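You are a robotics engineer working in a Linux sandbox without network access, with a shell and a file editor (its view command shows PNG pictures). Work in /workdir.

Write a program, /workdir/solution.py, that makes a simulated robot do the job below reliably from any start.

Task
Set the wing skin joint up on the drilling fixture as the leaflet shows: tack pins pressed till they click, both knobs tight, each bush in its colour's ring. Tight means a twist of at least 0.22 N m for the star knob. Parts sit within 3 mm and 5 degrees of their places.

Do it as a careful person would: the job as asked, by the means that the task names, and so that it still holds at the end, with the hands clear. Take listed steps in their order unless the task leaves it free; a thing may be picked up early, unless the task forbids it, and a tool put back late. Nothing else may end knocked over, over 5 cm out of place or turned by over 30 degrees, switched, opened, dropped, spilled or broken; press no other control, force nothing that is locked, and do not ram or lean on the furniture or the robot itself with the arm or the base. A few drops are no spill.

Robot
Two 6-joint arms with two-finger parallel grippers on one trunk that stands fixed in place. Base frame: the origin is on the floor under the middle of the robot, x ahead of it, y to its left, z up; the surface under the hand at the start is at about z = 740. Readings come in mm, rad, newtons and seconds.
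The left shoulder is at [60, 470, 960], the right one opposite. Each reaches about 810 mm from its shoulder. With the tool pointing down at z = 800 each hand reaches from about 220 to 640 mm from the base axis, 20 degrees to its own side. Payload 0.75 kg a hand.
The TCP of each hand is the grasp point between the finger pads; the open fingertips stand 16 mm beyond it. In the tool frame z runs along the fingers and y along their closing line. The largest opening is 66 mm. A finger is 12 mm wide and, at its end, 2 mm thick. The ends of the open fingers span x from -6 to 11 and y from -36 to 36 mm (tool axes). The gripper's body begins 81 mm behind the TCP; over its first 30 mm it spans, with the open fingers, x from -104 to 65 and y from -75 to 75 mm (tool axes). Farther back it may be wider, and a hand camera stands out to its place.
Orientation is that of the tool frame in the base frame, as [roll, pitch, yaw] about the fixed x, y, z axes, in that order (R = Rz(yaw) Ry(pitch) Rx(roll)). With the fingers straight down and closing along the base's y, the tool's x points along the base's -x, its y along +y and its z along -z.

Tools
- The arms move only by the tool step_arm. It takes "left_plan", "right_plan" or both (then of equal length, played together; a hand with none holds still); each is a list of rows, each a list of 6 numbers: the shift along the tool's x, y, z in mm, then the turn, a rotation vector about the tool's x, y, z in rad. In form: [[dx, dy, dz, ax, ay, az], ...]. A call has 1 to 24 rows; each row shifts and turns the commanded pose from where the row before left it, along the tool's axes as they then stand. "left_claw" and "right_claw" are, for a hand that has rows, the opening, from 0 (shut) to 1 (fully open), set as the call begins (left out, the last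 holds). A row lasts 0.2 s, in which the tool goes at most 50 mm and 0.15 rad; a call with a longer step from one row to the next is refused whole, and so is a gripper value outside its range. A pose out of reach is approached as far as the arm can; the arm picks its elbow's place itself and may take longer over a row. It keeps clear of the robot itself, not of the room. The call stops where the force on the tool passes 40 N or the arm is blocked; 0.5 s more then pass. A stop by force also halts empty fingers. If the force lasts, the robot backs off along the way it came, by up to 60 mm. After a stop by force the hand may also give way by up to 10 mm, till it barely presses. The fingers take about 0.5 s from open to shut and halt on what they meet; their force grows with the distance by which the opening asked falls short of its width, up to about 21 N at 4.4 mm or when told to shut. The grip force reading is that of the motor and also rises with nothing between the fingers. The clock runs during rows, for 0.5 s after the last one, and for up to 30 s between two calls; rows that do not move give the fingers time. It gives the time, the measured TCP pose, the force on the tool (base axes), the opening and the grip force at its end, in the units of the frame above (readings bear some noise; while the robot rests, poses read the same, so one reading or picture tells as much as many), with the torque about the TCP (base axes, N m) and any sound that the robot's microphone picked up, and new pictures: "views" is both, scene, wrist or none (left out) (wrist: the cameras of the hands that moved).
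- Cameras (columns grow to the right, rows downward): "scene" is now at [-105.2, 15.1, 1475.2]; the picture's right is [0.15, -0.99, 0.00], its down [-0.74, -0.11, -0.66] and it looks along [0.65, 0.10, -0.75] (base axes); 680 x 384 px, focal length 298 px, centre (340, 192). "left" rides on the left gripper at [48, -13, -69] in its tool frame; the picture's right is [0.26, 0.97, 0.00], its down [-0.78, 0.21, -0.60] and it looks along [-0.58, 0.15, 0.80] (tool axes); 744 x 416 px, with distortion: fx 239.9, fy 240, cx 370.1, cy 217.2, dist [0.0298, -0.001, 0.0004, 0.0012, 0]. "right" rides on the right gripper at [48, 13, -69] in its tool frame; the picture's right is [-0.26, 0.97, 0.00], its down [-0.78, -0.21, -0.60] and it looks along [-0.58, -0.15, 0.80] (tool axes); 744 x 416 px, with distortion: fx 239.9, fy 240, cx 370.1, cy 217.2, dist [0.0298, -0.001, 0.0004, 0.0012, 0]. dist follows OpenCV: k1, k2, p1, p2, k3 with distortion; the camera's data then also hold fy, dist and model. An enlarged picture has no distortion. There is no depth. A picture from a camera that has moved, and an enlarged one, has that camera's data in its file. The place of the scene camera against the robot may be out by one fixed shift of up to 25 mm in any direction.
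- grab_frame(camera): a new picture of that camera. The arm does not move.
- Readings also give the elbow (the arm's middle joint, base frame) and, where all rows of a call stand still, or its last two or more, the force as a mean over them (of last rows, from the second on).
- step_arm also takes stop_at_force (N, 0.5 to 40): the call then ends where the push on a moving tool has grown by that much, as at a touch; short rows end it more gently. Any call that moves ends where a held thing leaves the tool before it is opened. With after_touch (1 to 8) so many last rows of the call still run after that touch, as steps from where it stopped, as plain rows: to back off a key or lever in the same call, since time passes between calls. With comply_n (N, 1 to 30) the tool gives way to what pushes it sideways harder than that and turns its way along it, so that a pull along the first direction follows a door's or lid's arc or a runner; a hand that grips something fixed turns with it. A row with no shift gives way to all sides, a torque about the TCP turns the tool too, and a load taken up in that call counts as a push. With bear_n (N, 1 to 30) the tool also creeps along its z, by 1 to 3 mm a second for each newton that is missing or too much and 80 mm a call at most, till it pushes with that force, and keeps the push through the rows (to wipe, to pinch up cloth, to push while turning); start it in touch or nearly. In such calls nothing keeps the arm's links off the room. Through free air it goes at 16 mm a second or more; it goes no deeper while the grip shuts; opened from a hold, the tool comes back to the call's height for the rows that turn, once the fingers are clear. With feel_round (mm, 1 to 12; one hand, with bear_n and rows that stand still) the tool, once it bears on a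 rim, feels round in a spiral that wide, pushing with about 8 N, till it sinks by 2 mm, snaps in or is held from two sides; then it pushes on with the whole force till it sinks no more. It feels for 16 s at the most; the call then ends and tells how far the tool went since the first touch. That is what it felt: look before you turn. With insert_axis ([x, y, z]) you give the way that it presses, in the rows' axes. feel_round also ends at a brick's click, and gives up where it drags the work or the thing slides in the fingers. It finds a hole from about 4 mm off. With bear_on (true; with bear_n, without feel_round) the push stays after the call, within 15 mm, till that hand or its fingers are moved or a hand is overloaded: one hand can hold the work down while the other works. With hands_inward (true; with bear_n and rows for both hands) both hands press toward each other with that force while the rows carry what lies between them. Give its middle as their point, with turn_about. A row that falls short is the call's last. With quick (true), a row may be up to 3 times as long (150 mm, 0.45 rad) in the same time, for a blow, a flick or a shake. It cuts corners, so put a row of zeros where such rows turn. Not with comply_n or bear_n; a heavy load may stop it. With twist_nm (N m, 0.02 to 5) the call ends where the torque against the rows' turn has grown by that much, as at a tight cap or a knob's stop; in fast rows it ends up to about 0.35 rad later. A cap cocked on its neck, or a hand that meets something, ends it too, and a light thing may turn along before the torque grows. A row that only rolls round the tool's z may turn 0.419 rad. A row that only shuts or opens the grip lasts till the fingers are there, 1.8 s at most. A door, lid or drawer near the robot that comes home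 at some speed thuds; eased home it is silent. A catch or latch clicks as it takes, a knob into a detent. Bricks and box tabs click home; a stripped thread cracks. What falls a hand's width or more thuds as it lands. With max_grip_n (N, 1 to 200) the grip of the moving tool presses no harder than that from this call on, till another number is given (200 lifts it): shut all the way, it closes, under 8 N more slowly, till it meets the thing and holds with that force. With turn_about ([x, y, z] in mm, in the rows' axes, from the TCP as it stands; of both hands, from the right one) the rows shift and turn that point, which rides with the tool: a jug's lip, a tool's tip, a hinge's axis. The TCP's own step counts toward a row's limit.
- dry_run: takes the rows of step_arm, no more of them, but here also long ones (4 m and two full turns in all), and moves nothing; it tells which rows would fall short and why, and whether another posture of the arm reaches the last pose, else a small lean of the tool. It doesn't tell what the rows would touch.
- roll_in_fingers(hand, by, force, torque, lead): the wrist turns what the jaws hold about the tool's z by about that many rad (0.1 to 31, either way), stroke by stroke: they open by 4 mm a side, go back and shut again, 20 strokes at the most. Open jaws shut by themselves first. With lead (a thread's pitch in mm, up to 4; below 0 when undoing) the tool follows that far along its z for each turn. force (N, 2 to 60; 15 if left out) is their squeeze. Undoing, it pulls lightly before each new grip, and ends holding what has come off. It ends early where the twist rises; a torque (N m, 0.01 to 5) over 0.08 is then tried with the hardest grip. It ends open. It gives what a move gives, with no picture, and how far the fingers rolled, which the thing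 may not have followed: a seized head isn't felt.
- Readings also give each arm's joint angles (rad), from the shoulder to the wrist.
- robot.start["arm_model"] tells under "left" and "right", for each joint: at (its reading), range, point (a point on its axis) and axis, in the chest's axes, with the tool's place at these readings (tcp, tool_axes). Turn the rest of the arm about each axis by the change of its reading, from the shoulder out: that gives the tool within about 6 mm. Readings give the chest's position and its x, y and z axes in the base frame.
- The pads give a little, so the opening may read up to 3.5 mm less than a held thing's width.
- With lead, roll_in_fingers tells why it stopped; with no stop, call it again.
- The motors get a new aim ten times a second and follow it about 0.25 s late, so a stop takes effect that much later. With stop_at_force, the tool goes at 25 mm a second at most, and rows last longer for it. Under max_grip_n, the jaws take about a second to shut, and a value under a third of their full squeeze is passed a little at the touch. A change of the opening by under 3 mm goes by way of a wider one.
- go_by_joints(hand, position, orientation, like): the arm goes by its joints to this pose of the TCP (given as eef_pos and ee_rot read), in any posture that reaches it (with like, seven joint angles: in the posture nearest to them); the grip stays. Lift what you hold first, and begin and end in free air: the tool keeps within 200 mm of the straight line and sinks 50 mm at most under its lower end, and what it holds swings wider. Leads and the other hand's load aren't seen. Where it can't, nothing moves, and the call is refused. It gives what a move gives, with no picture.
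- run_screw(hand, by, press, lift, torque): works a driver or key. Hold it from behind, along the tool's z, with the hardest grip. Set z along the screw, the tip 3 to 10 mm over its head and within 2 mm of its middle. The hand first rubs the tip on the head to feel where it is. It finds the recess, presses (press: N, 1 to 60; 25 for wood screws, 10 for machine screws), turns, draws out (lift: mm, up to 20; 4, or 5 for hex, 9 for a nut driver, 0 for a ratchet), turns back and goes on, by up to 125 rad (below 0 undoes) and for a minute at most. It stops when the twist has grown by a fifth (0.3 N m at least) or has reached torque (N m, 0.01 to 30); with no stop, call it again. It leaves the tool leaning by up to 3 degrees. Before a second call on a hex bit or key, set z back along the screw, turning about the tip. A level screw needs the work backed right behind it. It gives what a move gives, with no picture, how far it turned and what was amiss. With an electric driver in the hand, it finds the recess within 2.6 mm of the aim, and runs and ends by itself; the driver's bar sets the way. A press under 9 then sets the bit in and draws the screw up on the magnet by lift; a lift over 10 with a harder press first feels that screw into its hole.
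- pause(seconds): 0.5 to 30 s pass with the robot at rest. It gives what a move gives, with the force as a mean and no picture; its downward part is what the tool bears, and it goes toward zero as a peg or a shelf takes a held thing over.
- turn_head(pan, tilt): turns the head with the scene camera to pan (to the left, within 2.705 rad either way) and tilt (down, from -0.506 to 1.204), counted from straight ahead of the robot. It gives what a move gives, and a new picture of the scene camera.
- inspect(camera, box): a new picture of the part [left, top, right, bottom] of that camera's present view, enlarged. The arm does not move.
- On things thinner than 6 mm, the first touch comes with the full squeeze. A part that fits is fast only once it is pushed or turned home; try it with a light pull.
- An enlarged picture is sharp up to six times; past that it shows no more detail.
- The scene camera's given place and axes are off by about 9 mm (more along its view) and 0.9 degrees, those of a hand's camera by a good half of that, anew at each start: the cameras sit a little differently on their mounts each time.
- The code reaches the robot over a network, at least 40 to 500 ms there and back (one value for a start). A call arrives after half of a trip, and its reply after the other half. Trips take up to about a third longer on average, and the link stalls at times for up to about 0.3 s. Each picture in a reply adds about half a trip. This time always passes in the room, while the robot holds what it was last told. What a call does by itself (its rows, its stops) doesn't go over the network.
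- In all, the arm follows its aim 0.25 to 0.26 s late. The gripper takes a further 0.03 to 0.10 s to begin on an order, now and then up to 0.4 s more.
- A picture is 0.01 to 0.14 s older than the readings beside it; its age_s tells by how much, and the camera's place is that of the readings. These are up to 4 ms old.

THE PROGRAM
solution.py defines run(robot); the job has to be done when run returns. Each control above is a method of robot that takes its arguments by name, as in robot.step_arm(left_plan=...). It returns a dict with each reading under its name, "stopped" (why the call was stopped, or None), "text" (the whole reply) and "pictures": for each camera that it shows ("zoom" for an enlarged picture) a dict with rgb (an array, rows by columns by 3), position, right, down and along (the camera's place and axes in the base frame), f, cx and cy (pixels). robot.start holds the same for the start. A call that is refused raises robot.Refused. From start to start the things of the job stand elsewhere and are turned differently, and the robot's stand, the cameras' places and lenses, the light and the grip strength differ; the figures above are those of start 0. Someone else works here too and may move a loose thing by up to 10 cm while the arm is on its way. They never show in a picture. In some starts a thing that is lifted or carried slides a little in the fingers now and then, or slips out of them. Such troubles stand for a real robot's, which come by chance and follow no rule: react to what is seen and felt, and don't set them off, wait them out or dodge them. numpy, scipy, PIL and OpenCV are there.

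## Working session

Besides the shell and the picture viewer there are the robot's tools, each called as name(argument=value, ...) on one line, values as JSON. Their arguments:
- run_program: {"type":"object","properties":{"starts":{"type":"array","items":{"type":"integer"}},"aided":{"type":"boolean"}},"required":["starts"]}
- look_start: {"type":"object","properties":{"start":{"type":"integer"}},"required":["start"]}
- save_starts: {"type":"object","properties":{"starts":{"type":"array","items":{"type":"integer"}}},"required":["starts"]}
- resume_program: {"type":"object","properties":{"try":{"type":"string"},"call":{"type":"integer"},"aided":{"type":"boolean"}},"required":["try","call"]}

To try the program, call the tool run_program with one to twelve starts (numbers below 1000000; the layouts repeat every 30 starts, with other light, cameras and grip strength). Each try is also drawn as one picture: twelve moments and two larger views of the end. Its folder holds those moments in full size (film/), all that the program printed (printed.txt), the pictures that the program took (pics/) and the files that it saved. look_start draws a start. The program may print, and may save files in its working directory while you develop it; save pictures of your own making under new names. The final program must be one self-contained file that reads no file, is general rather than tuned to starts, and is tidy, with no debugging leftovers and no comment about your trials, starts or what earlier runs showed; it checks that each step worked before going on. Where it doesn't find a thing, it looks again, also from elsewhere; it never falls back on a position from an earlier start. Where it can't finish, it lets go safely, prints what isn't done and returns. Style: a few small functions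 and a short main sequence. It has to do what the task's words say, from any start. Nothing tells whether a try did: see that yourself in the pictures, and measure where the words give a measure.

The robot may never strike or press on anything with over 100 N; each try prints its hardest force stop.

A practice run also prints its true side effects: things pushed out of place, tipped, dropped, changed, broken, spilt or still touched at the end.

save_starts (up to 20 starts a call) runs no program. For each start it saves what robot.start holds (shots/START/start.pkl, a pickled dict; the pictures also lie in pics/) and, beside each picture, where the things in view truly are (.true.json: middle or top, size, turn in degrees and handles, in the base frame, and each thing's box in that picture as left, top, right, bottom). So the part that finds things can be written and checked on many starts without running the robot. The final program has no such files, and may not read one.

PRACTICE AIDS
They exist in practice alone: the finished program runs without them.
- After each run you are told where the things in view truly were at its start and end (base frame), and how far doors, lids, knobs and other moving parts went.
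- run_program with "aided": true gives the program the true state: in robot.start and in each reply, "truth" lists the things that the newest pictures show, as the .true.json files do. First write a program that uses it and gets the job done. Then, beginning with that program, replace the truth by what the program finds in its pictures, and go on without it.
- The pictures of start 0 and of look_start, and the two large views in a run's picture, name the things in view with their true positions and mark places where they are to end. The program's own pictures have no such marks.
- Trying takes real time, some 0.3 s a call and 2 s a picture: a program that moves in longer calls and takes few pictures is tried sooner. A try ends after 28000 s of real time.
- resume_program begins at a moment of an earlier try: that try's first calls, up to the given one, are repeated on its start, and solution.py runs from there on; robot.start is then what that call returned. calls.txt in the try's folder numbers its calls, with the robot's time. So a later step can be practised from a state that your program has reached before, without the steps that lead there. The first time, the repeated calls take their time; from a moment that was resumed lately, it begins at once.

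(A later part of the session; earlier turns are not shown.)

```bash
cd /workdir; cat runs/042_start36/printed.txt | head -30; tail -120 runs/042_start36/out.txt | cut -c1-220; ls runs/042_start36 runs/042_start36/dbg | tail -50
```

```text
Mishap: the right arm stopped: stopped in row 24 (right hand): the held thing left the tool; the commanded pose is now the measured one.
Mishap: no jig is to be seen.
Mishap: no jig is to be seen.
Mishap: no jig is to be seen.
Mishap: no jig is to be seen.
Mishap: no jig is to be seen.
Mishap: no jig is to be seen.
Mishap: no jig is to be seen.
Not done: jig, knob, knob, yellow, yellow, blue, blue, white, white (too many mishaps).
 630   1474  1179   maybe -0.07 [421. -11. 781.] [ 0.18 -0.98  0.08]
 631   1474  1180   maybe -0.04 [ 436. -123.  782.] [-0.4   0.91  0.09]
 631   1474  1181   maybe -0.05 [ 419. -114.  798.] [-0.8  -0.59  0.09]
 631   1474  1181   maybe -0.06 [ 431. -117.  782.] [-0.79 -0.61  0.1 ]
 631   1474  1181   maybe -0.06 [ 429. -120.  782.] [ 0.94 -0.33  0.11]
 631   1474  1181   maybe -0.07 [ 420. -124.  781.] [0.06 0.99 0.09]
 631   1474  1181   maybe -0.07 [ 432. -124.  782.] [-0.84  0.53  0.09]
 631   1474  1181   maybe -0.08 [ 438. -118.  782.] [-0.99  0.07  0.09]
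 631   1474  1181   maybe -0.07 [ 421. -121.  781.] [0.78 0.62 0.08]
 631   1474  1181   maybe -0.07 [ 420. -123.  781.] [0.3  0.95 0.08]
 631   1474  1181   maybe -0.07 [ 420. -116.  781.] [ 0.17 -0.98  0.08]
 631   1474  1181   maybe -0.05 [ 429. -120.  782.] [0.99 0.01 0.11]
 631   1474  1181   maybe -0.07 [ 427. -120.  783.] [-0.  0. -1.]
 631   1474  1181 recheck white 0.46 [ 597. -137.  771.]
 631   1474  1182   maybe -0.12 [ 507. -195.  750.] [0. 0. 1.]
 631   1474  1182   maybe -0.12 [ 554. -180.  750.] [0. 0. 1.]
 631   1474  1183   maybe -0.14 [ 486. -225.  750.] [0. 0. 1.]
 631   1474  1183 find jig 0.00 None
 634   1496  1189 look fixture 0.83/167 stringer 0.71/74 skin 0.90/28 skin 0.96/121 block 0.66/81 leaflet 0.92/48 pin 0.07/1 pin 0.33/13 pin 1.00/9 knob 1.00/23 spacer 0.83/24 blue 0.94/31 blue 0.94/33 yellow 1.00/29 yel
 634   1496  1190   maybe -0.17 [ 461. -215.  750.] [0. 0. 1.]
 634   1496  1190   maybe -0.09 [ 481. -192.  750.] [0. 0. 1.]
 634   1496  1191   maybe -0.22 [ 437. -237.  750.] [0. 0. 1.]
 634   1496  1191 find jig 0.00 None
 637   1505  1196 look fixture 0.69/77 stringer 0.29/19 skin 0.91/40 skin 0.27/7 block 0.80/158 pin 0.00/0 pin 0.66/23 spacer 0.90/26 blue 0.97/30 yellow 0.96/23 white 0.91/30 white 0.50/1 |x| 0.7
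 637   1505  1197   maybe -0.11 [ 458. -143.  750.] [0. 0. 1.]
 637   1505  1197   maybe -0.05 [ 419. -127.  802.] [-0. -0.  1.]
 637   1505  1197   maybe -0.08 [ 471. -121.  750.] [0. 0. 1.]
 637   1505  1198   maybe -0.21 [ 450. -162.  750.] [0. 0. 1.]
 637   1505  1198   maybe -0.01 [ 409. -150.  802.] [-0.01 -0.01  1.  ]
 637   1505  1198 find jig 0.00 None
 642   1522  1207 look fixture 0.90/172 stringer 0.87/40 skin 0.97/31 skin 0.97/103 leaflet 0.62/26 pin 0.90/9 pin 0.77/30 knob 0.91/30 spacer 0.96/27 |x| 0.8
 642   1522  1208 find jig 0.00 None
 645   1530  1213 look fixture 0.90/70 stringer 1.00/61 skin 0.50/1 skin 0.83/20 leaflet 0.08/3 pin 0.94/33 pin 0.88/7 knob 0.71/20 spacer 1.00/29 |x| 0.9
 645   1530  1214 find jig 0.00 None
 647   1540  1218 !! no jig is to be seen
 650   1540  1220 check block 0.81
 650   1540  1221 check leaflet 0.68
 650   1540  1221 check knob 0.69
 650   1540  1221 check knob 0.67
 650   1540  1221 check blue 0.87
 650   1540  1221 check blue 0.74
 650   1540  1222 check yellow 0.67
 650   1540  1222 check yellow 0.60
 650   1540  1222 check white 0.67
 650   1540  1222 check white 0.41
 651   1540  1226   maybe 0.18 [ 628. -143.  750.] [-0.98  0.2   0.07]
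 651   1540  1226   maybe 0.20 [ 619. -143.  750.] [1.   0.   0.09]
 651   1540  1226   maybe 0.17 [ 627. -143.  750.] [-0.96  0.28  0.04]
 651   1540  1226   maybe 0.40 [ 597. -137.  771.] [0. 0. 1.]
 651   1540  1226   maybe 0.17 [ 626. -143.  752.] [ 0.01 -0.   -1.  ]
 651   1540  1226   maybe 0.19 [ 587. -135.  780.] [ 0.98 -0.17  0.08]
 651   1540  1226   maybe 0.21 [ 619. -142.  750.] [ 0.98 -0.2   0.09]
 651   1540  1226   maybe 0.12 [ 628. -142.  750.] [-0.82 -0.57  0.09]
 651   1540  1226   maybe 0.14 [ 621. -145.  750.] [0.91 0.41 0.09]
 651   1540  1226   maybe 0.07 [ 625. -139.  750.] [ 0.3  -0.95  0.09]
 651   1540  1226   maybe 0.14 [ 626. -142.  749.] [-0.22 -0.97  0.04]
 651   1540  1227   maybe 0.24 [ 566. -131.  802.] [ 0.03 -0.03  1.  ]
 652   1540  1228   maybe 0.17 [ 628. -143.  750.] [-0.98  0.18  0.05]
 652   1540  1229   maybe 0.23 [ 619. -142.  750.] [ 0.98 -0.18  0.09]
 652   1540  1229   maybe 0.16 [ 626. -143.  752.] [ 0.01 -0.   -1.  ]
 652   1540  1229   maybe 0.18 [ 627. -143.  750.] [-0.97  0.25  0.04]
 652   1540  1229   maybe 0.40 [ 597. -137.  771.] [0. 0. 1.]
 652   1540  1229   maybe 0.15 [ 587. -136.  780.] [ 0.99 -0.09  0.07]
 652   1540  1229   maybe 0.17 [ 619. -141.  750.] [ 0.95 -0.31  0.1 ]
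 652   1540  1229   maybe 0.15 [ 628. -140.  749.] [-0.71 -0.7   0.09]
 652   1540  1229   maybe 0.15 [ 621. -145.  750.] [0.84 0.53 0.1 ]
 652   1540  1229   maybe 0.08 [ 625. -139.  750.] [ 0.31 -0.95  0.09]
 652   1540  1229   maybe 0.23 [ 566. -131.  802.] [ 0.03 -0.03  1.  ]
 652   1540  1229   maybe 0.15 [ 626. -142.  749.] [-0.22 -0.97  0.04]
 653   1540  1231   maybe -0.06 [ 421. -115.  798.] [-0.88  0.47  0.09]
 653   1540  1231   maybe -0.04 [ 420. -108.  798.] [-0.81 -0.58  0.09]
 653   1540  1231   maybe -0.07 [ 431. -108.  782.] [-0.8  -0.59  0.1 ]
 653   1540  1231   maybe -0.08 [ 437. -116.  782.] [-0.9   0.42  0.09]
 653   1540  1232   maybe -0.07 [ 438. -113.  782.] [-1.    0.01  0.09]
 653   1540  1232   maybe -0.07 [ 420. -117.  781.] [0.03 1.   0.09]
 653   1540  1232   maybe -0.06 [ 429. -112.  782.] [ 0.94 -0.33  0.11]
 653   1540  1232   maybe -0.07 [ 421. -116.  781.] [0.86 0.5  0.09]
 653   1540  1232   maybe -0.07 [ 420. -117.  781.] [0.26 0.96 0.08]
 653   1540  1232   maybe -0.08 [ 429. -113.  783.] [-0. -0. -1.]
 653   1540  1232   maybe -0.06 [ 429. -113.  782.] [ 0.99 -0.03  0.11]
 653   1540  1232   maybe -0.07 [ 421. -111.  781.] [ 0.17 -0.98  0.08]
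 654   1540  1234   maybe 0.02 [522.  -3. 786.] [-0.05  0.99  0.09]
 654   1540  1234   maybe -0.02 [519.  -2. 784.] [-0.29  0.95  0.1 ]
 654   1540  1234   maybe -0.02 [517.   2. 785.] [-0.32  0.94  0.1 ]
 654   1540  1234   maybe -0.08 [520.  14. 785.] [-0.37 -0.92  0.1 ]
 654   1540  1234   maybe -0.07 [515.   7. 785.] [ 0.12 -0.99  0.09]
 654   1540  1234   maybe -0.06 [519.   4. 786.] [0.61 0.79 0.1 ]
 654   1540  1234   maybe -0.07 [519.   6. 786.] [ 0.56 -0.82  0.09]
 654   1540  1234   maybe -0.08 [501.   4. 805.] [ 0.54 -0.83  0.09]
 654   1540  1234   maybe -0.08 [522.   4. 784.] [-0.98  0.19  0.08]
 654   1540  1234   maybe -0.05 [522.  13. 787.] [ 0. -0. -1.]
 655   1540  1236   maybe -0.06 [425. -20. 798.] [-0.83  0.54  0.1 ]
 655   1540  1236   maybe -0.06 [419. -11. 798.] [-0.84 -0.54  0.1 ]
 655   1540  1236   maybe -0.06 [433. -21. 782.] [-0.84  0.54  0.1 ]
 655   1540  1236   maybe -0.07 [435. -10. 782.] [-0.9  -0.44  0.09]
 655   1540  1236   maybe -0.07 [430. -15. 782.] [ 0.82 -0.56  0.09]
 655   1540  1237   maybe -0.07 [439. -15. 782.] [-1.   -0.04  0.09]
 655   1540  1237   maybe -0.07 [430. -16. 782.] [0.83 0.55 0.09]
 655   1540  1237   maybe -0.07 [422. -15. 781.] [0.27 0.96 0.08]
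 655   1540  1237   maybe -0.08 [421. -18. 781.] [0.13 0.99 0.09]
 655   1540  1237   maybe -0.06 [430. -15. 782.] [ 0.99 -0.01  0.1 ]
 655   1540  1237   maybe -0.08 [421. -12. 781.] [ 0.05 -0.99  0.09]
 655   1540  1237   maybe -0.08 [422. -15. 781.] [ 0.18 -0.98  0.08]
 656   1540  1239   maybe -0.05 [ 435. -124.  782.] [-0.55  0.83  0.09]
 656   1540  1239   maybe -0.05 [ 419. -114.  798.] [-0.8  -0.59  0.1 ]
 656   1540  1239   maybe -0.06 [ 432. -117.  782.] [-0.79 -0.6   0.1 ]
 656   1540  1239   maybe -0.07 [ 420. -124.  781.] [0.06 0.99 0.09]
 656   1540  1239   maybe -0.07 [ 429. -121.  782.] [ 0.87 -0.48  0.09]
 656   1540  1239   maybe -0.06 [ 432. -125.  782.] [-0.81  0.57  0.09]
 656   1540  1239   maybe -0.07 [ 438. -120.  782.] [-0.99  0.07  0.09]
 656   1540  1239   maybe -0.07 [ 421. -124.  781.] [0.86 0.5  0.09]
 656   1540  1239   maybe -0.06 [ 419. -122.  781.] [0.47 0.88 0.09]
 656   1540  1239   maybe -0.07 [ 421. -119.  781.] [ 0.18 -0.98  0.08]
 656   1540  1239   maybe -0.05 [ 429. -120.  782.] [ 0.99 -0.    0.1 ]
 656   1540  1239   maybe -0.06 [ 427. -121.  783.] [-0.  0. -1.]
 656   1540  1239 recheck white 0.46 [ 597. -137.  771.]
 656   1540  1240   maybe -0.12 [ 507. -195.  750.] [0. 0. 1.]
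 656   1540  1240   maybe -0.13 [ 486. -225.  750.] [0. 0. 1.]
 656   1540  1241   maybe -0.11 [ 554. -179.  750.] [0. 0. 1.]
 656   1540  1241 find jig 0.00 None
0495.jpg
0495.pkl
0509.jpg
0509.pkl
0512.jpg
0512.pkl
0517.jpg
0517.pkl
0520.jpg
0520.pkl
0534.jpg
0534.pkl
0537.jpg
0537.pkl
0542.jpg
0542.pkl
0545.jpg
0545.pkl
0559.jpg
0559.pkl
0562.jpg
0562.pkl
0567.jpg
0567.pkl
0570.jpg
0570.pkl
0584.jpg
0584.pkl
0587.jpg
0587.pkl
0592.jpg
0592.pkl
0595.jpg
0595.pkl
0609.jpg
0609.pkl
0612.jpg
0612.pkl
0617.jpg
0617.pkl
0620.jpg
0620.pkl
0634.jpg
0634.pkl
0637.jpg
0637.pkl
0642.jpg
0642.pkl
0645.jpg
0645.pkl
```

View /workdir/runs/042_start36/film.png

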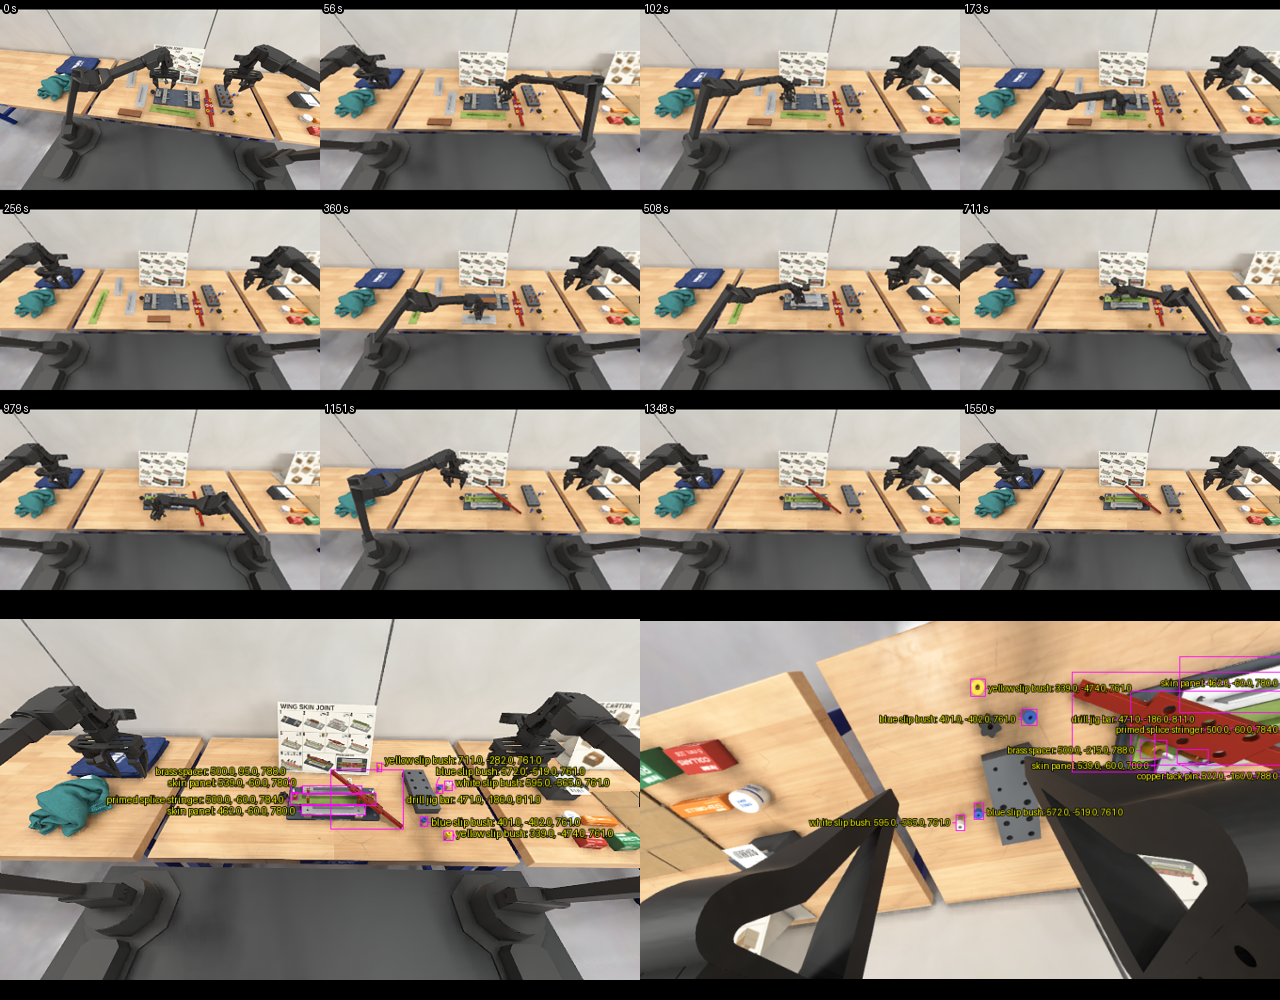

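```bash
cd /workdir; cat src/a_base.py src/b_solid.py src/b_parts.py
```

```text
"""Sets the wing skin joint up on the drilling fixture.

Every part has a solid model whose edges are fitted to the pictures. The fits tell where the
parts lie, how they sit in the fingers and where the hands truly are. Units: mm, rad, N.
"""
import contextlib
import functools
import itertools
import operator

import cv2
import numpy as np
from scipy.ndimage import gaussian_filter1d, maximum_filter1d
from scipy.spatial import ConvexHull
from scipy.spatial.transform import Rotation

cv2.setNumThreads(1)
norm, inv, leading = np.linalg.norm, np.linalg.inv, operator.itemgetter(0)
UP = np.array([0., 0., 1.])
TABLE = 740.
BENCH = np.array([230., 630.])


class Trouble(Exception):
    """A step did not work."""


# ---------------------------------------------------------------- poses

def turn(vector):
    return cv2.Rodrigues(np.array(vector, float))[0]


def turn_of(matrix):
    return Rotation.from_matrix(matrix).as_rotvec()


def pose(place=(0, 0, 0), axes=np.eye(3)):
    out = np.eye(4)
    out[:3, :3], out[:3, 3] = axes, place
    return out


def flat(x, y, z, yaw=0.):
    return pose((x, y, z), turn(UP * yaw))


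def apply(frame, points):
    return np.asarray(points) @ frame[:3, :3].T + frame[:3, 3]


def shifted(frame, by):
    return pose(frame[:3, 3] + by, frame[:3, :3])


def nudged(frame, twist):
    """The frame shifted and turned about its own origin, along the base's axes."""
    return pose(frame[:3, 3] + twist[:3], turn(twist[3:]) @ frame[:3, :3])


def gap(start, end):
    """The twist that nudges one frame onto another."""
    return np.r_[end[:3, 3] - start[:3, 3], turn_of(end[:3, :3] @ start[:3, :3].T)]


def yaw_of(frame):
    return np.arctan2(frame[1, 0], frame[0, 0])


def unit(vectors):
    return vectors / (norm(vectors, axis=-1, keepdims=True) + 1e-12)


# ---------------------------------------------------------------- solid models

COLOURS = dict(wood=(215, 170, 125), plate=(76, 83, 96), steel=(144, 141, 137), alu=(168, 166, 168),
               green=(144, 167, 86), red=(157, 46, 33), brown=(145, 94, 66), blue=(71, 100, 192),
               yellow=(250, 212, 59), white=(255, 253, 250), brass=(165, 120, 36), copper=(165, 75, 28),
               black=(55, 55, 57), grey=(100, 102, 106), hole=(50, 35, 28), paper=(215, 212, 198))


class Hull:
    """A convex solid."""

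    def __init__(self, points, colour, edges=True):
        self.points = np.array(points, float)
        self.colour, self.has_edges = colour, edges
        hull = ConvexHull(self.points)
        self.planes = np.unique(hull.equations.round(6), axis=0)
        self.middle = self.points.mean(0)
        self.reach = norm(self.points - self.middle, axis=1).max()
        self.lines = [self.points[list(set(hull.simplices[i]) & set(hull.simplices[j]))]
                      for i in range(len(hull.simplices)) for j in hull.neighbors[i]
                      if i < j and hull.equations[i, :3] @ hull.equations[j, :3] < .9]

    def edges(self, eye, step):
        return [along_line(a, b, step) for a, b in self.lines]

    def hit(self, eye, rays):
        """Distance along each ray to the surface, and the normal there."""
        slope = rays @ self.planes[:, :3].T + 1e-12
        far = -(self.planes[:, :3] @ eye + self.planes[:, 3]) / slope
        entry = np.where(slope < 0, far, -np.inf)
        near = entry.max(1)
        inside = (near <= np.where(slope > 0, far, np.inf).min(1)) & (near > 0)
        return np.where(inside, near, np.inf), self.planes[entry.argmax(1), :3]


class Rod:
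    """An upright cylinder; with no height it is a painted ring or a hole's mouth."""

    def __init__(self, x, y, radius, low, high, colour, edges='tsb'):
        self.xy, self.radius, self.low, self.high = np.array([x, y], float), radius, low, high
        self.colour, self.has_edges, self.lines = colour, edges, []
        self.middle = np.r_[x, y, (low + high) / 2]
        self.reach = np.hypot(radius, (high - low) / 2)
        self.points = np.array([(x + radius * np.cos(a), y + radius * np.sin(a), z)
                                for a in np.arange(16) * np.pi / 8 for z in (low, high)])

    def edges(self, eye, step):
        angle = np.linspace(0, 2 * np.pi, int(np.clip(8 * self.radius / step, 10, 60)), endpoint=False)
        out = np.c_[np.cos(angle), np.sin(angle), 0 * angle]
        found = [(np.r_[self.xy, z] + self.radius * out, np.cross(UP, out))
                 for z, key in ((self.high, 't'), (self.low, 'b')) if key in self.has_edges]
        dx, dy = eye[:2] - self.xy
        if 's' in self.has_edges and np.hypot(dx, dy) > 1.2 * self.radius:
            for side in (-1, 1):
                a = np.arctan2(dy, dx) + side * np.arccos(self.radius / np.hypot(dx, dy))
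                xy = self.xy + self.radius * np.array([np.cos(a), np.sin(a)])
                found.append(along_line(np.r_[xy, self.low], np.r_[xy, self.high], step * .7))
        return found

    def hit(self, eye, rays):
        off = eye[:2] - self.xy
        a, b = (rays[:, :2] ** 2).sum(1) + 1e-12, rays[:, :2] @ off
        square = b * b - a * (off @ off - self.radius ** 2)
        root = np.sqrt(np.abs(square))
        caps = np.sort((np.array([self.low, self.high]) - eye[2]) / (rays[:, 2:] + 1e-12), axis=1)
        wall = (-b - root) / a
        near = np.maximum(wall, caps[:, 0])
        inside = (square > 0) & (near <= np.minimum((root - b) / a, caps[:, 1])) & (near > 0)
        radial = np.c_[(off + rays[:, :2] * wall[:, None]) / self.radius, 0 * a]
        normal = np.where((wall > caps[:, 0])[:, None], radial, -np.sign(rays[:, 2:]) * UP)
        return np.where(inside, near, np.inf), normal


def along_line(a, b, step):
    count = int(norm(b - a) / step + .4)
    share = (np.arange(count)[:, None] + .5) / max(count, 1)
    return a + share * (b - a), np.tile(unit(b - a), (count, 1))


def box(x, y, length, width, low, high, colour, edges=True):
    corners = itertools.product((x - length / 2, x + length / 2), (y - width / 2, y + width / 2), (low, high))
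    return Hull(list(corners), colour, edges)


def disc(x, y, radius, z, colour='hole', layer=2):
    return Rod(x, y, radius, z - .05, z + .02 * layer, colour, 't')


class Body:
    """A rigid thing made of solids. Its frame is given in its parent's, if it has one."""

    def __init__(self, kind, frame=np.eye(4), parent=None):
        self.kind, self.local, self.parent = kind, frame, parent
        self.handle, self.width = GRIPS.get(kind, (None, None))

    @property
    def solids(self):
        return MODELS.get(self.kind, [])

    @property
    def frame(self):
        return self.parent.frame @ self.local if self.parent else self.local

    @frame.setter
    def frame(self, value):
        self.local = inv(self.parent.frame) @ value if self.parent else value

    @property
    def place(self):
        return self.frame[:3, 3]

    @property
    def middle(self):
        return apply(self.frame, outline_of(self.kind).mean(0))

    @property
    def upright(self):
        return self.frame[2, 2] > .85

    def attach(self, parent):
        frame, self.parent = self.frame, parent
        self.frame = frame

    def rides_on(self, other):
        return self is other or bool(self.parent and self.parent.rides_on(other))

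    def girth(self, grasp):
        """How wide it is between the jaws of a hand at a frame in its own."""
        along = abs(grasp[2, 1])
        return np.ptp(outline_of(self.kind)[:, 2]) if along > .9 else self.width / np.sqrt(1 - along ** 2)

    def outline(self, step=12):
        return apply(self.frame, outline_of(self.kind, step))


@functools.lru_cache(None)
def outline_of(kind, step=12):
    """Points all along the edges of a model."""
    return np.concatenate([solid.points for solid in MODELS[kind]]
                          + [along_line(a, b, step)[0] for solid in MODELS[kind] for a, b in solid.lines])


def height_of(kind):
    return outline_of(kind)[:, 2].max()
SIDES = (-1, 1)
CORNERS = list(itertools.product(SIDES, SIDES))
RINGS = [(-50, 16, 'yellow'), (50, -16, 'yellow'), (50, 16, 'blue'), (-50, -16, 'blue'),
         (0, 16, 'white'), (0, -16, 'white')]
LONG = dict(board=85, skin=100, stringer=155, jig=155)
BUSHES = ('blue', 'yellow', 'white')
GRIPS = dict(board=((0, 0, 10), 50), skin=((0, 12, 13), 4), stringer=((0, 0, 13), 4), jig=((0, 0, 8.5), 58),
             pin=((0, 0, 40), 12.8), spacer=((0, 0, 13), 22), knob=((0, 0, 20.5), 37),
             **{colour: ((0, 0, 38), 20) for colour in BUSHES})
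BLOCK_HOLES = list(itertools.product((-92, -46, 0, 46, 92), (-25, 25)))


def fixture_model():
    solids = [Hull([(x * (185 - a), y * (85 - b), z) for x, y in CORNERS for a, b in ((0, 10), (10, 0), (3, 3))
                    for z in (0, 11.8)], 'plate')]
    for x in SIDES:
        solids += [box(100 * x, 0, 30, 160, 11.8, 28, 'steel'), box(155 * x, 0, 40, 58, 11.8, 31.7, 'steel'),
                   Rod(155 * x, 0, 3.9, 31.7, 88, 'steel', 's')]
    for x, y in CORNERS:
        solids += [disc(100 * x, 21 * y, 3.2, 28), Rod(100 * x, 58 * y, 3, 28, 37.5, 'steel', 's'),
                   box(72.5 * x, 30 * y, 25, 8, 11.8, 22, 'steel'), Rod(166 * x, 66 * y, 5.3, 12, 16, 'steel', '')]
    return solids


def knob_model():
    lobe = [(0, 0)] + [(side * a, r) for a, r in ((.07, 19.8), (.26, 17.2), (np.pi / 6, 14.6)) for side in SIDES]
    corners = [(r * np.cos(a), r * np.sin(a), z) for a, r in lobe for z in (11.4, 26)]
    return ([Hull(apply(flat(0, 0, 0, k * np.pi / 3), corners), 'black') for k in range(6)]
            + [Rod(0, 0, 10.8, 0, 11.4, 'steel', 'sb'), disc(0, 0, 4.5, 26), disc(0, 0, 3.4, 0)])


def finger_model(side):
    tip = itertools.product((-2.2, 7.9), (0, 1.37 * side), (16,))
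    middle = itertools.product((-18.45, 16.85), (4.4 * side, 22.2 * side), (-30,))
    profile = (-18, -29), (18.5, -29), (26, -41), (-24, -55), (28, -50), (-22, -85), (19, -85)
    root = [(x, y * side, z) for x, z in profile for y in (2.5, 27)]
    return [Hull([*tip, *middle], 'black'), Hull(root, 'black', False)]


MODELS = {
    'fixture': fixture_model(),
    'board': [box(0, 0, 168.6, 49.3, 0, 15.2, 'brown')],
    'skin': [box(0, 0, 250, 74.8, 0, 3.6, 'alu'), box(0, 12, 160, 3.9, 3.6, 23.5, 'alu')]
            + [disc(100 * x, y, 3.4, 3.6) for x in SIDES for y in (20, -17)],
    'stringer': [box(0, 0, 344, 58.2, 0, 3.7, 'green'), box(0, 0, 250, 3.8, 3.7, 23.4, 'green')]
                + [disc(100 * x, 21 * y, 3.4, 3.7) for x, y in CORNERS] + [disc(155 * x, 0, 4.4, 3.7) for x in SIDES],
    'jig': [box(0, 0, 150, 58, 0, 12, 'red'), box(0, 0, 344, 22, 0, 12, 'red')]
           + [disc(155 * x, 0, 4.4, 12) for x in SIDES]
           + [disc(x, y, 12.4, 12, colour, 1) for x, y, colour in RINGS] + [disc(x, y, 6.8, 12) for x, y, _ in RINGS],
    'block': [box(0, 0, 228, 92, 0, 32, 'grey')] + [disc(x, y, 7.1, 32) for x, y in BLOCK_HOLES],
    'pin': [Rod(0, 0, 6.35, 17.7, 51, 'copper'), Rod(0, 0, 3.1, 51, 59.5, 'steel', 'st'),
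            Rod(0, 0, 2.8, 1, 18, 'steel', 'sb')],
    'spacer': [Rod(0, 0, 11, 0, 24, 'brass'), disc(0, 0, 4.4, 24), disc(0, 0, 4.4, 0)],
    'knob': knob_model(),
    'leaflet': [Hull([(x, y + z * .52, z) for x in (-213, 213) for y in (0, 4) for z in (low, low + 52)], 'paper')
                for low in range(0, 260, 52)],
    'palm': [box(0, 0, 50, 150, -115, -81, 'black', False), box(50, 0, 30, 56, -111, -62, 'black', False),
             box(-62, 0, 84, 50, -150, -81, 'black', False), box(0, 0, 64, 64, -230, -110, 'black', False)],
    'link': [box(0, 0, 76, 76, -30, 330, 'black', False)],
    **{('finger', side): finger_model(side) for side in SIDES},
    **{colour: [Rod(0, 0, 10, 29, 42, colour), Rod(0, 0, 6, 0, 29, 'steel', 's'), disc(0, 0, 3.3, 42)]
       for colour in BUSHES},
}
```

```bash
cd /workdir; cat src/c_fit.py src/f_survey.py
```

```text
# ---------------------------------------------------------------- fitting models to pictures

def tone(rgb):
    """Colour coordinates in which brightness counts less than hue."""
    level = np.log(np.maximum(np.asarray(rgb, np.float32), 0) + 25)
    return level - .6 * level.mean(-1, keepdims=True)


class View:
    """A picture, taken by the camera that a body stands for."""

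    def __init__(self, picture, camera):
        self.camera, self.f = camera, picture['f']
        self.centre = np.array([picture['cx'], picture['cy']]) - .5
        self.rgb = picture['rgb']
        self.smooth = cv2.GaussianBlur(self.rgb.astype(np.float32), (0, 0), .8)
        self.size = np.array(self.rgb.shape[1::-1])
        some = self.smooth[::8, ::8].reshape(-1, 3)
        wood = some[(norm(unit(some) - unit(np.array(COLOURS['wood'])), axis=1) < .06) & (some[:, 0] > 90)]
        self.gain = COLOURS['wood'] / np.median(wood, axis=0) if len(wood) > 150 else np.full(3, 1.15)

    def masks(self):
        """For each of the COLOURS, the pixels that it explains about as well as any other, in light or shade."""
        seen = tone(self.smooth * self.gain)
        off = {name: np.minimum(*(norm(seen - tone(np.multiply(rgb, shade)), axis=2) for shade in (1, .62)))
               for name, rgb in COLOURS.items()}
        least = np.min(list(off.values()), axis=0)
        masks = {name: distance < np.minimum(least + .07, .4) for name, distance in off.items()}
        return {**masks, 'print': ~masks['wood']}

    def project(self, points):
        seen = apply(inv(self.camera.frame), points)
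        return self.f * seen[..., :2] / np.maximum(seen[..., 2:], 1e-3) + self.centre

    def rays(self, pixels):
        pixels = np.atleast_2d(pixels)
        return unit(np.c_[(pixels - self.centre) / self.f, np.ones(len(pixels))] @ self.camera.frame[:3, :3].T)

    def on_level(self, pixels, z):
        rays = self.rays(pixels)
        return self.camera.place + rays * (z - self.camera.place[2]) / rays[:, 2:]

    def shows(self, pixels, margin=3):
        return ((pixels > margin) & (pixels < self.size - 1 - margin)).all(-1)

    def colours(self, pixels):
        grid = np.asarray(pixels, np.float32).reshape(len(pixels), -1, 2)
        found = cv2.remap(self.smooth, grid[..., 0], grid[..., 1], cv2.INTER_CUBIC, borderMode=cv2.BORDER_REPLICATE)
        return found.reshape(pixels.shape[:-1] + (3,))

    def flow(self, points, motion):
        """Pixel motion of points, for each of their motions (points x motions x 3)."""
        axes = self.camera.frame[:3, :3]
        seen, motion = ((points - self.camera.place) @ axes)[:, None], motion @ axes
        return self.f / seen[..., 2:] * (motion[..., :2] - seen[..., :2] / seen[..., 2:] * motion[..., 2:])


def cast(eye, rays, bodies):
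    """Depth, expected colour and body index of what each ray meets first."""
    depth = np.where(rays[:, 2] < -.05, (TABLE - 6 - eye[2]) / np.minimum(rays[:, 2], -.05), 1e4)
    colour, owner = np.tile(np.array(COLOURS['wood'], float), (len(rays), 1)), np.full(len(rays), -1)
    for index, body in enumerate(bodies):
        frame = body.frame
        start, ways = apply(inv(frame), eye), rays @ frame[:3, :3]
        for solid in body.solids:
            to = solid.middle - start
            near = np.flatnonzero(to @ to - np.maximum(ways @ to, 0) ** 2 <= solid.reach ** 2)
            if len(near):
                far, normal = solid.hit(start, ways[near])
                first = far < depth[near]
                shade = .6 + .4 * (normal[first] @ frame[2, :3])
                near = near[first]
                depth[near], owner[near] = far[first], index
                colour[near] = shade[:, None] * COLOURS[solid.colour]
    return depth, colour, owner


class Edges:
    """Points on the visible edges of some bodies in a view, with the colour step expected across each."""

    def __init__(self, view, bodies, scene, spacing=7):
        self.view, eye, parts = view, view.camera.place, [(np.zeros((0, 3)), np.zeros((0, 3)), np.zeros(0, int))]
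        for index, body in enumerate(bodies):
            frame = body.frame
            start = apply(inv(frame), eye)
            for solid in body.solids:
                if solid.has_edges:
                    step = max(spacing * norm(solid.middle - start) / view.f, .5)
                    parts += [(apply(frame, p), t @ frame[:3, :3].T, np.full(len(p), index))
                              for p, t in solid.edges(start, step)]
        points, tangents, owner = map(np.concatenate, zip(*parts))
        keep = view.shows(view.project(points), 5) & ((points - eye) @ view.camera.frame[:3, 2] > 15)
        points, tangents, owner = points[keep], tangents[keep], owner[keep]
        pixels = view.project(points)
        way = view.flow(points, tangents[:, None])[:, 0]
        normal = unit(way) @ np.array([[0., 1], [-1, 0]])
        depth, colour, _ = cast(eye, view.rays(np.r_[pixels, pixels + 1.5 * normal, pixels - 1.5 * normal]), scene)
        colour = colour.reshape(3, -1, 3)
        step, far = colour[1] - colour[2], norm(points - eye, axis=1)
        keep = (depth[:len(far)] > far - .6) & (norm(step, axis=1) > 14) & (norm(way, axis=1) > .15 * view.f / far)
        self.points, self.pixels, self.normal, self.step = points[keep], pixels[keep], normal[keep], unit(step[keep])
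        self.tangents, self.owner = tangents[keep], np.array(bodies + [None])[owner[keep]]

    def strength(self, reach):
        """How well the picture shows the expected step, at each whole offset along the normals."""
        if not len(self.pixels):
            return np.zeros((0, 2 * reach + 1))
        line = self.pixels[:, None] + np.arange(-reach - 1, reach + 2)[:, None] * self.normal[:, None]
        side = 2 * self.normal[:, None, ::-1] * (1, -1)
        left, right = self.view.colours(line + side), self.view.colours(line - side)
        mean = (left + right + self.view.colours(line)) / 3
        slope = (mean[:, 2:] - mean[:, :-2]) / 2
        size = norm(slope, axis=2)
        fitting = np.maximum((slope * self.step[:, None]).sum(2), .35 * size)
        crossing = norm(left - right, axis=2)[:, 1:-1] / 4
        return fitting * size ** 2 / (size ** 2 + 3 * crossing ** 2 + 1e-6) * self.view.shows(line[:, 1:-1], 1)


def peaks(strength):
    """Edge quality from 0 to 1 at the strength's local maxima, and their offsets between pixels."""
    before, after = np.roll(strength, 1, 1), np.roll(strength, -1, 1)
    top = (strength >= before) & (strength > after) & (strength > 2)
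    top[:, [0, -1]] = False
    fine = np.clip((after - before) / (2 * (2 * strength - before - after) + 1e-6), -.5, .5)
    return top * strength ** 2 / (strength ** 2 + 36), fine + np.arange(strength.shape[1]) - strength.shape[1] // 2


def search(quality, slopes, start, weight, random):
    """The parameters that put most points on edges: a cross-entropy search within the prior."""
    reach, rows = quality.shape[1] // 2, np.arange(len(quality))
    mean, spread = np.zeros(len(start)), np.eye(len(start)) * 1.1
    for _ in range(14):
        trials = mean + random.standard_normal((300, len(start))) @ spread.T
        trials[0], trials[1] = mean, 0
        moves = trials @ slopes.T
        blur = np.clip(.3 * np.sqrt(moves.var(0).mean()), 1, 8)
        field = gaussian_filter1d(maximum_filter1d(quality, 2 * int(blur) + 1), blur * .7, mode='constant')
        score = field[rows, np.clip(np.rint(moves).astype(int) + reach, 0, 2 * reach)] @ weight
        order = np.argsort(.5 * ((trials + start) ** 2).sum(1) - score)
        best = trials[order[:30]]
        spread = np.linalg.cholesky(.75 * np.atleast_2d(np.cov((best - mean).T)) + .25 * spread @ spread.T
                                    + 1e-9 * np.eye(len(start)))
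        mean = best[:12].mean(0)
    return mean


def loose(shift, tilt, axes=np.eye(3), pivot=(0, 0, 0)):
    """A prior: twists of one standard deviation, as columns. Tilts are in degrees, about a pivot off the origin."""
    sigma = np.r_[np.broadcast_to(shift, 3), np.radians(np.broadcast_to(tilt, 3))]
    twists = np.kron(np.eye(2), axes) * sigma
    twists[:3] += np.cross(pivot, twists[3:].T).T
    return twists[:, sigma > 0]


class Fit:
    """Moves the free bodies, within their priors, till the bodies' edges lie on those of the views."""

    def __init__(self, views, bodies, scene, free, rounds=2, seed=0):
        self.views, self.bodies, self.scene, self.free = views, bodies, scene, free
        self.first = {body: body.local for body in free}
        ends = np.cumsum([0] + [prior.shape[1] for prior in free.values()])
        self.span = {body: slice(a, b) for body, a, b in zip(free, ends, ends[1:])}
        self.x, self.info = np.zeros(ends[-1]), np.eye(ends[-1])
        random = np.random.default_rng(seed)
        self.move(random.standard_normal(len(self.x)) * .8 * bool(seed))
        for scale in (1, .35, .2)[:rounds]:
            edges, slopes, weight = self.linearise(9)
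            if len(slopes) >= 8:
                reach = int(np.clip(3 * scale * np.percentile(norm(slopes, axis=1), 80), 6, 110))
                quality = peaks(np.concatenate([e.strength(reach) for e in edges]))[0]
                self.move(scale * search(quality, slopes * scale, self.x * scale, weight * .5, random))
        for width in (2.2, 1.2):
            self.refine(width)
        self.merit = self.support(bodies[0]) + self.support() - self.x @ self.x / 400

    def linearise(self, spacing):
        edges = [Edges(view, self.bodies, self.scene, spacing) for view in self.views]
        slopes = []
        for e in edges:
            motion = np.zeros((len(e.points), len(self.x), 3))
            for body, prior in self.free.items():
                share = np.array([owner.rides_on(body) for owner in e.owner], float) - e.view.camera.rides_on(body)
                arm = (e.points - body.place)[:, None]
                motion[:, self.span[body]] = share[:, None, None] * (prior[:3].T + np.cross(prior[3:].T, arm))
            slopes.append((e.view.flow(e.points, motion) * e.normal[:, None]).sum(2))
        self.owner = np.concatenate([e.owner for e in edges])
        group = np.array([self.bodies.index(o) * len(edges) + i for i, e in enumerate(edges) for o in e.owner], int)
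        coarse = np.concatenate([.3 * e.view.f / norm(e.points - e.view.camera.place, axis=1) for e in edges])
        weight = np.minimum(1, np.sqrt(120 / np.maximum(np.bincount(group), 1)))[group]
        return edges, np.concatenate(slopes), weight / np.maximum(coarse, 1) ** 2

    def move(self, by):
        self.x = self.x + by
        for body in sorted(self.free, key=lambda b: -sum(b.rides_on(other) for other in self.free)):
            body.frame = nudged(body.frame, self.free[body] @ by[self.span[body]])

    def refine(self, width):
        self.edges, slopes, weight = self.linearise(6)
        quality, offset = peaks(np.concatenate([e.strength(7) for e in self.edges]))
        by, rows = np.zeros(len(self.x)), np.arange(len(slopes))
        for _ in range(8):
            miss = offset - (slopes @ by)[:, None]
            trust = quality * np.exp(-.5 * (miss / width) ** 2)
            pick = trust.argmax(1)
            pull = slopes.T * (trust[rows, pick] * weight)
            self.info = pull @ slopes + np.eye(len(by))
            by = np.linalg.solve(self.info, pull @ offset[rows, pick] - self.x)
        self.miss = miss[rows, pick]
        self.found = (np.abs(self.miss) < 1.6) & (quality[rows, pick] > .2)
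        self.move(by)

    def support(self, body=None):
        """The share of edge points that the pictures bear out. A long part's long edges fit anywhere along it."""
        mine = np.array([body is None or owner is body for owner in self.owner], bool)
        share = self.found[mine].sum() / max(mine.sum(), 1)
        if body and body.kind in LONG:
            mine &= np.abs(np.concatenate([e.tangents for e in self.edges]) @ body.frame[:3, 0]) < .7
            share = min(share, (self.found[mine].sum() + 3) / (mine.sum() + 3) + .15)
        return share

    def spread(self, body):
        """The covariance that is left of the body's twist."""
        part = self.span[body]
        return self.free[body] @ inv(self.info)[part, part] @ self.free[body].T

    def undo(self):
        for body, frame in self.first.items():
            body.local = frame

    def again(self, seed, free=(), margin=.04, start=None):
        """This fit, unless one with other priors, or another start for the first body, is better by a margin."""
        last = {body: body.local for body in self.free}
        self.undo()
        if start is not None:
            self.bodies[0].local = start
        other = Fit(self.views, self.bodies, self.scene, {**self.free, **dict(free)}, seed=seed)
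        if other.merit > self.merit + margin:
            return other
        for body, frame in last.items():
            body.local = frame
        return self


def camera_frame(picture):
    axes = Rotation.from_matrix(np.c_[picture['right'], picture['down'], picture['along']]).as_matrix()
    return pose(picture['position'], axes)


# ---------------------------------------------------------------- finding things

MAP_CORNER, MAP_SIZE = np.array([100., -820.]), np.array([900, 1640])
TURNS = dict(fixture=2, block=2, board=2, stringer=2, jig=2, skin=1, leaflet=1, knob=6)
TUMBLES = dict(spacer=[np.pi / 2], pin=[np.pi / 2], knob=[np.pi / 2, .92, np.pi],
               **{colour: [1.48, np.pi] for colour in BUSHES})
WANTED = dict(fixture=1, jig=1, stringer=1, board=1, skin=2, block=1, leaflet=1,
              pin=4, knob=2, spacer=2, blue=2, yellow=2, white=2)


def paint(image, points, value):
    """Fills the outline of some points, given as columns and rows."""
    cv2.fillConvexPoly(image, cv2.convexHull(np.rint(np.clip(points, -3e3, 3e3) * 8).astype(np.int32)), value, shift=3)


class Relief:
    """The heights of some bodies, seen from above."""

    def __init__(self, bodies, middle=(550, 0), reach=900, cell=4.):
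        self.corner, self.cell, self.widened = np.array(middle[:2]) - reach, cell, {}
        self.heights = np.full((int(2 * reach / cell),) * 2, TABLE, np.float32)
        solids = [apply(body.frame, solid.points) for body in bodies for solid in body.solids]
        for corners in sorted(solids, key=lambda corners: corners[:, 2].max()):
            paint(self.heights, (corners[:, :2] - self.corner) / cell, corners[:, 2].max())

    def clearance(self, points, margin):
        """How high the points are, at the least, above all that is within a margin of them."""
        if margin not in self.widened:
            size = 2 * round(margin / self.cell) + 1
            self.widened[margin] = cv2.dilate(self.heights, cv2.getStructuringElement(cv2.MORPH_ELLIPSE, (size, size)))
        at = np.clip(np.rint((points[..., :2] - self.corner) / self.cell), 0, len(self.heights) - 1).astype(int)
        return (points[..., 2] - self.widened[margin][at[..., 1], at[..., 0]]).min(-1)


def evidence(view, body, scene):
    """The share of the body's visible pixels that look more like it than like what is behind it."""
    corners = view.project(apply(body.frame, np.concatenate([solid.points for solid in body.solids])))
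    low, high = np.maximum(corners.min(0), 0), np.minimum(corners.max(0), view.size - 1)
    if (high - low < 2).any():
        return 0., 0
    pixels = np.stack(np.meshgrid(*np.linspace(low, high, 30).T), -1).reshape(-1, 2)
    others = [other for other in scene if other is not body]
    _, with_it, owner = cast(view.camera.place, view.rays(pixels), [body] + others)
    pixels, with_it = pixels[owner == 0], with_it[owner == 0]
    without = cast(view.camera.place, view.rays(pixels), others)[1]
    telling = norm(tone(with_it) - tone(without), axis=1) > .15
    seen = tone(view.gain * view.colours(pixels)) if len(pixels) else with_it
    like, unlike = norm(seen - tone(with_it), axis=1), norm(seen - tone(without), axis=1)
    return ((like < unlike) & (like < .4))[telling].sum() / max(telling.sum(), 1), telling.sum()


def unexplained(view, scene, colour):
    """The pixels of a colour that no known thing accounts for."""
    covered = {name: np.zeros(view.size[::-1], np.uint8) for name in COLOURS}
    for body in scene:
        for solid in body.solids:
            corners = apply(body.frame, solid.points)
            if ((corners - view.camera.place) @ view.camera.frame[:3, 2] > 5).all():
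                paint(covered[solid.colour], view.project(corners), 1)
    mask = view.masks[colour] | view.masks['grey'] & (colour == 'black')
    for name, area in covered.items():
        anything = name in (colour, 'paper', 'black') or colour == 'print'
        mask = mask & ~((cv2.dilate(area, np.ones((3, 3))) > 0) & (view.masks[name] | anything))
    return mask.astype(np.float32)


def colour_map(views, scene, colour, heights, cell):
    """From above: where something unknown of a colour may reach through the given heights."""
    xs, ys = (corner + np.arange(0, size, cell) for corner, size in zip(MAP_CORNER, MAP_SIZE))
    points = np.stack(np.broadcast_arrays(xs[None], ys[:, None], TABLE + np.reshape(heights, (-1, 1, 1))), -1)
    found = np.zeros(points.shape[1:3], np.float32)
    for view in views:
        mask = unexplained(view, scene, colour)
        layers = [cv2.remap(mask, layer[..., 0], layer[..., 1], cv2.INTER_LINEAR)
                  for layer in view.project(points).astype(np.float32)]
        found = np.maximum(found, np.min(layers, axis=0))
    return found


def stencil(shape, frame, cell):
    """A filter that answers to the colour of the shape's first solid, with none of it around."""
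    reach = int(max(norm(apply(frame, solid.points)[:, :2], axis=1).max() for solid in shape) / cell) + 5
    inside, whole = np.zeros((2, 2 * reach + 1, 2 * reach + 1), np.float32)
    for solid in sorted(shape, key=lambda solid: apply(frame, solid.points)[:, 2].max()):
        corners = apply(frame, solid.points)[:, :2] / cell + reach
        paint(inside, corners, float(solid.colour == shape[0].colour))
        paint(whole, corners, 1)
    around = cv2.dilate(whole, np.ones((9, 9))) - cv2.dilate(whole, np.ones((3, 3)))
    return inside / inside.sum() - .6 * around / around.sum()


def guesses(kind, views, scene, region):
    """The frames on the bench where a thing of this kind is most likely to stand."""
    shape = [box(0, 20, 426, 40, -1, 0, 'print')] if kind == 'leaflet' else MODELS[kind]
    main = shape[0]
    cell = 4 if main.reach > 50 else 2
    seen = colour_map(views, scene, main.colour, np.percentile(main.points[:, 2], (0, 100)), cell)
    yaws = np.arange(0, 2 * np.pi / TURNS[kind], .1 if cell > 2 else .26) if kind in TURNS else [0.]
    if kind == 'leaflet':
        yaws = -np.pi / 2 + np.arange(-.5, .5, .03)
    scores = np.array([cv2.filter2D(seen, -1, stencil(shape, flat(0, 0, 0, yaw), cell),
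                                    borderType=cv2.BORDER_CONSTANT) for yaw in yaws])
    best, frames = np.ascontiguousarray(scores.max(0)), []
    places = MAP_CORNER + cell * np.stack(np.indices(best.shape)[::-1], -1)
    best[((places < region[0]) | (places > region[1])).any(-1)] = 0
    while len(frames) < (14 if kind in TUMBLES else 3) and best.max() > .15:
        at = np.unravel_index(best.argmax(), best.shape)
        frames.append(flat(*places[at], TABLE, yaws[scores[:, at[0], at[1]].argmax()]))
        best[norm(places - places[at], axis=-1) < max(14, main.reach / 4)] = 0
    return frames


def patches(kind, views, scene, region):
    """Places in line with the largest unexplained patches of a small part's colour, each with its camera's place."""
    found = []
    for view in views:
        highlight = np.ones((int(3 * view.f / (view.camera.place[2] - TABLE)) * 2 + 1,) * 2)
        mask = cv2.morphologyEx(unexplained(view, scene, MODELS[kind][0].colour), cv2.MORPH_CLOSE, highlight)
        mask = cv2.morphologyEx(mask, cv2.MORPH_OPEN, np.ones((3, 3)))
        _, _, stats, pixels = cv2.connectedComponentsWithStats(mask.astype(np.uint8))
        for count, place in zip(stats[1:, -1], view.on_level(pixels, TABLE + 10)[1:]):
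            area = count * (norm(place - view.camera.place) / view.f) ** 2
            if 40 < area < 2000 and ((place[:2] > region[0]) & (place[:2] < region[1])).all():
                found.append((area, place, view.camera.place))
    return [patch[1:] for patch in sorted(found, key=lambda patch: -patch[0])[:6]]


def heart(kind):
    """The middle of what has a model's main colour."""
    return np.mean([solid.middle for solid in MODELS[kind] if solid.colour == MODELS[kind][0].colour], axis=0)


def postures(kind, tilt, count=12):
    """Frames of a small part tipped over by a tilt, in all headings, with its heart at the origin."""
    headings = np.arange(count) * 2 * np.pi / count if np.sin(tilt) > .5 else (0, .35, .7) if kind == 'knob' else (0,)
    return [pose(axes=about('z', heading) @ about('y', tilt) @ about('z', np.pi / 6)) @ pose(-heart(kind))
            for heading in headings]


def grounded(kind, frame, eye, relief):
    """The frames along a line of sight at which a thing rests on what is below it."""
    points = apply(frame, outline_of(kind))
    middle = points.mean(0)
    shifts = np.outer(np.arange(-20, 130), (eye - middle) / (eye - middle)[2])
    room = relief.clearance(middle + (points - middle) * (.7, .7, 1) + shifts[:, None], 0)
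    return [shifted(frame, shift) for shift in shifts[(-.5 < room) & (room <= .5)]]


def resting(body, shift, turning):
    """The prior of a thing at rest: it is level if it stands on the bench, and elsewhere it may lean."""
    leans = not body.upright or abs(body.place[2] - TABLE) > 2
    return loose((shift, shift, leans * .8), (2 * leans, 2 * leans, turning * (body.kind in TURNS or not body.upright)),
                 pivot=body.middle - body.place)


def coverage(body, views, scene):
    """How well, from 0 to 1, the colours in the views speak for a body."""
    share, count = np.transpose([evidence(view, body, scene) for view in views])
    return share @ count / (count.sum() + 10)


def likeness(body, views, scene, prior):
    """Fits a body to the views; tells from 0 to 1 how well they show it there."""
    views = [view for view in views if view.shows(view.project(body.place), -60)]
    if not views:
        return 0.
    fit = Fit(views, [body], scene + [body] * (body not in scene), {body: prior})
    return fit.support() * coverage(body, views, scene)
```

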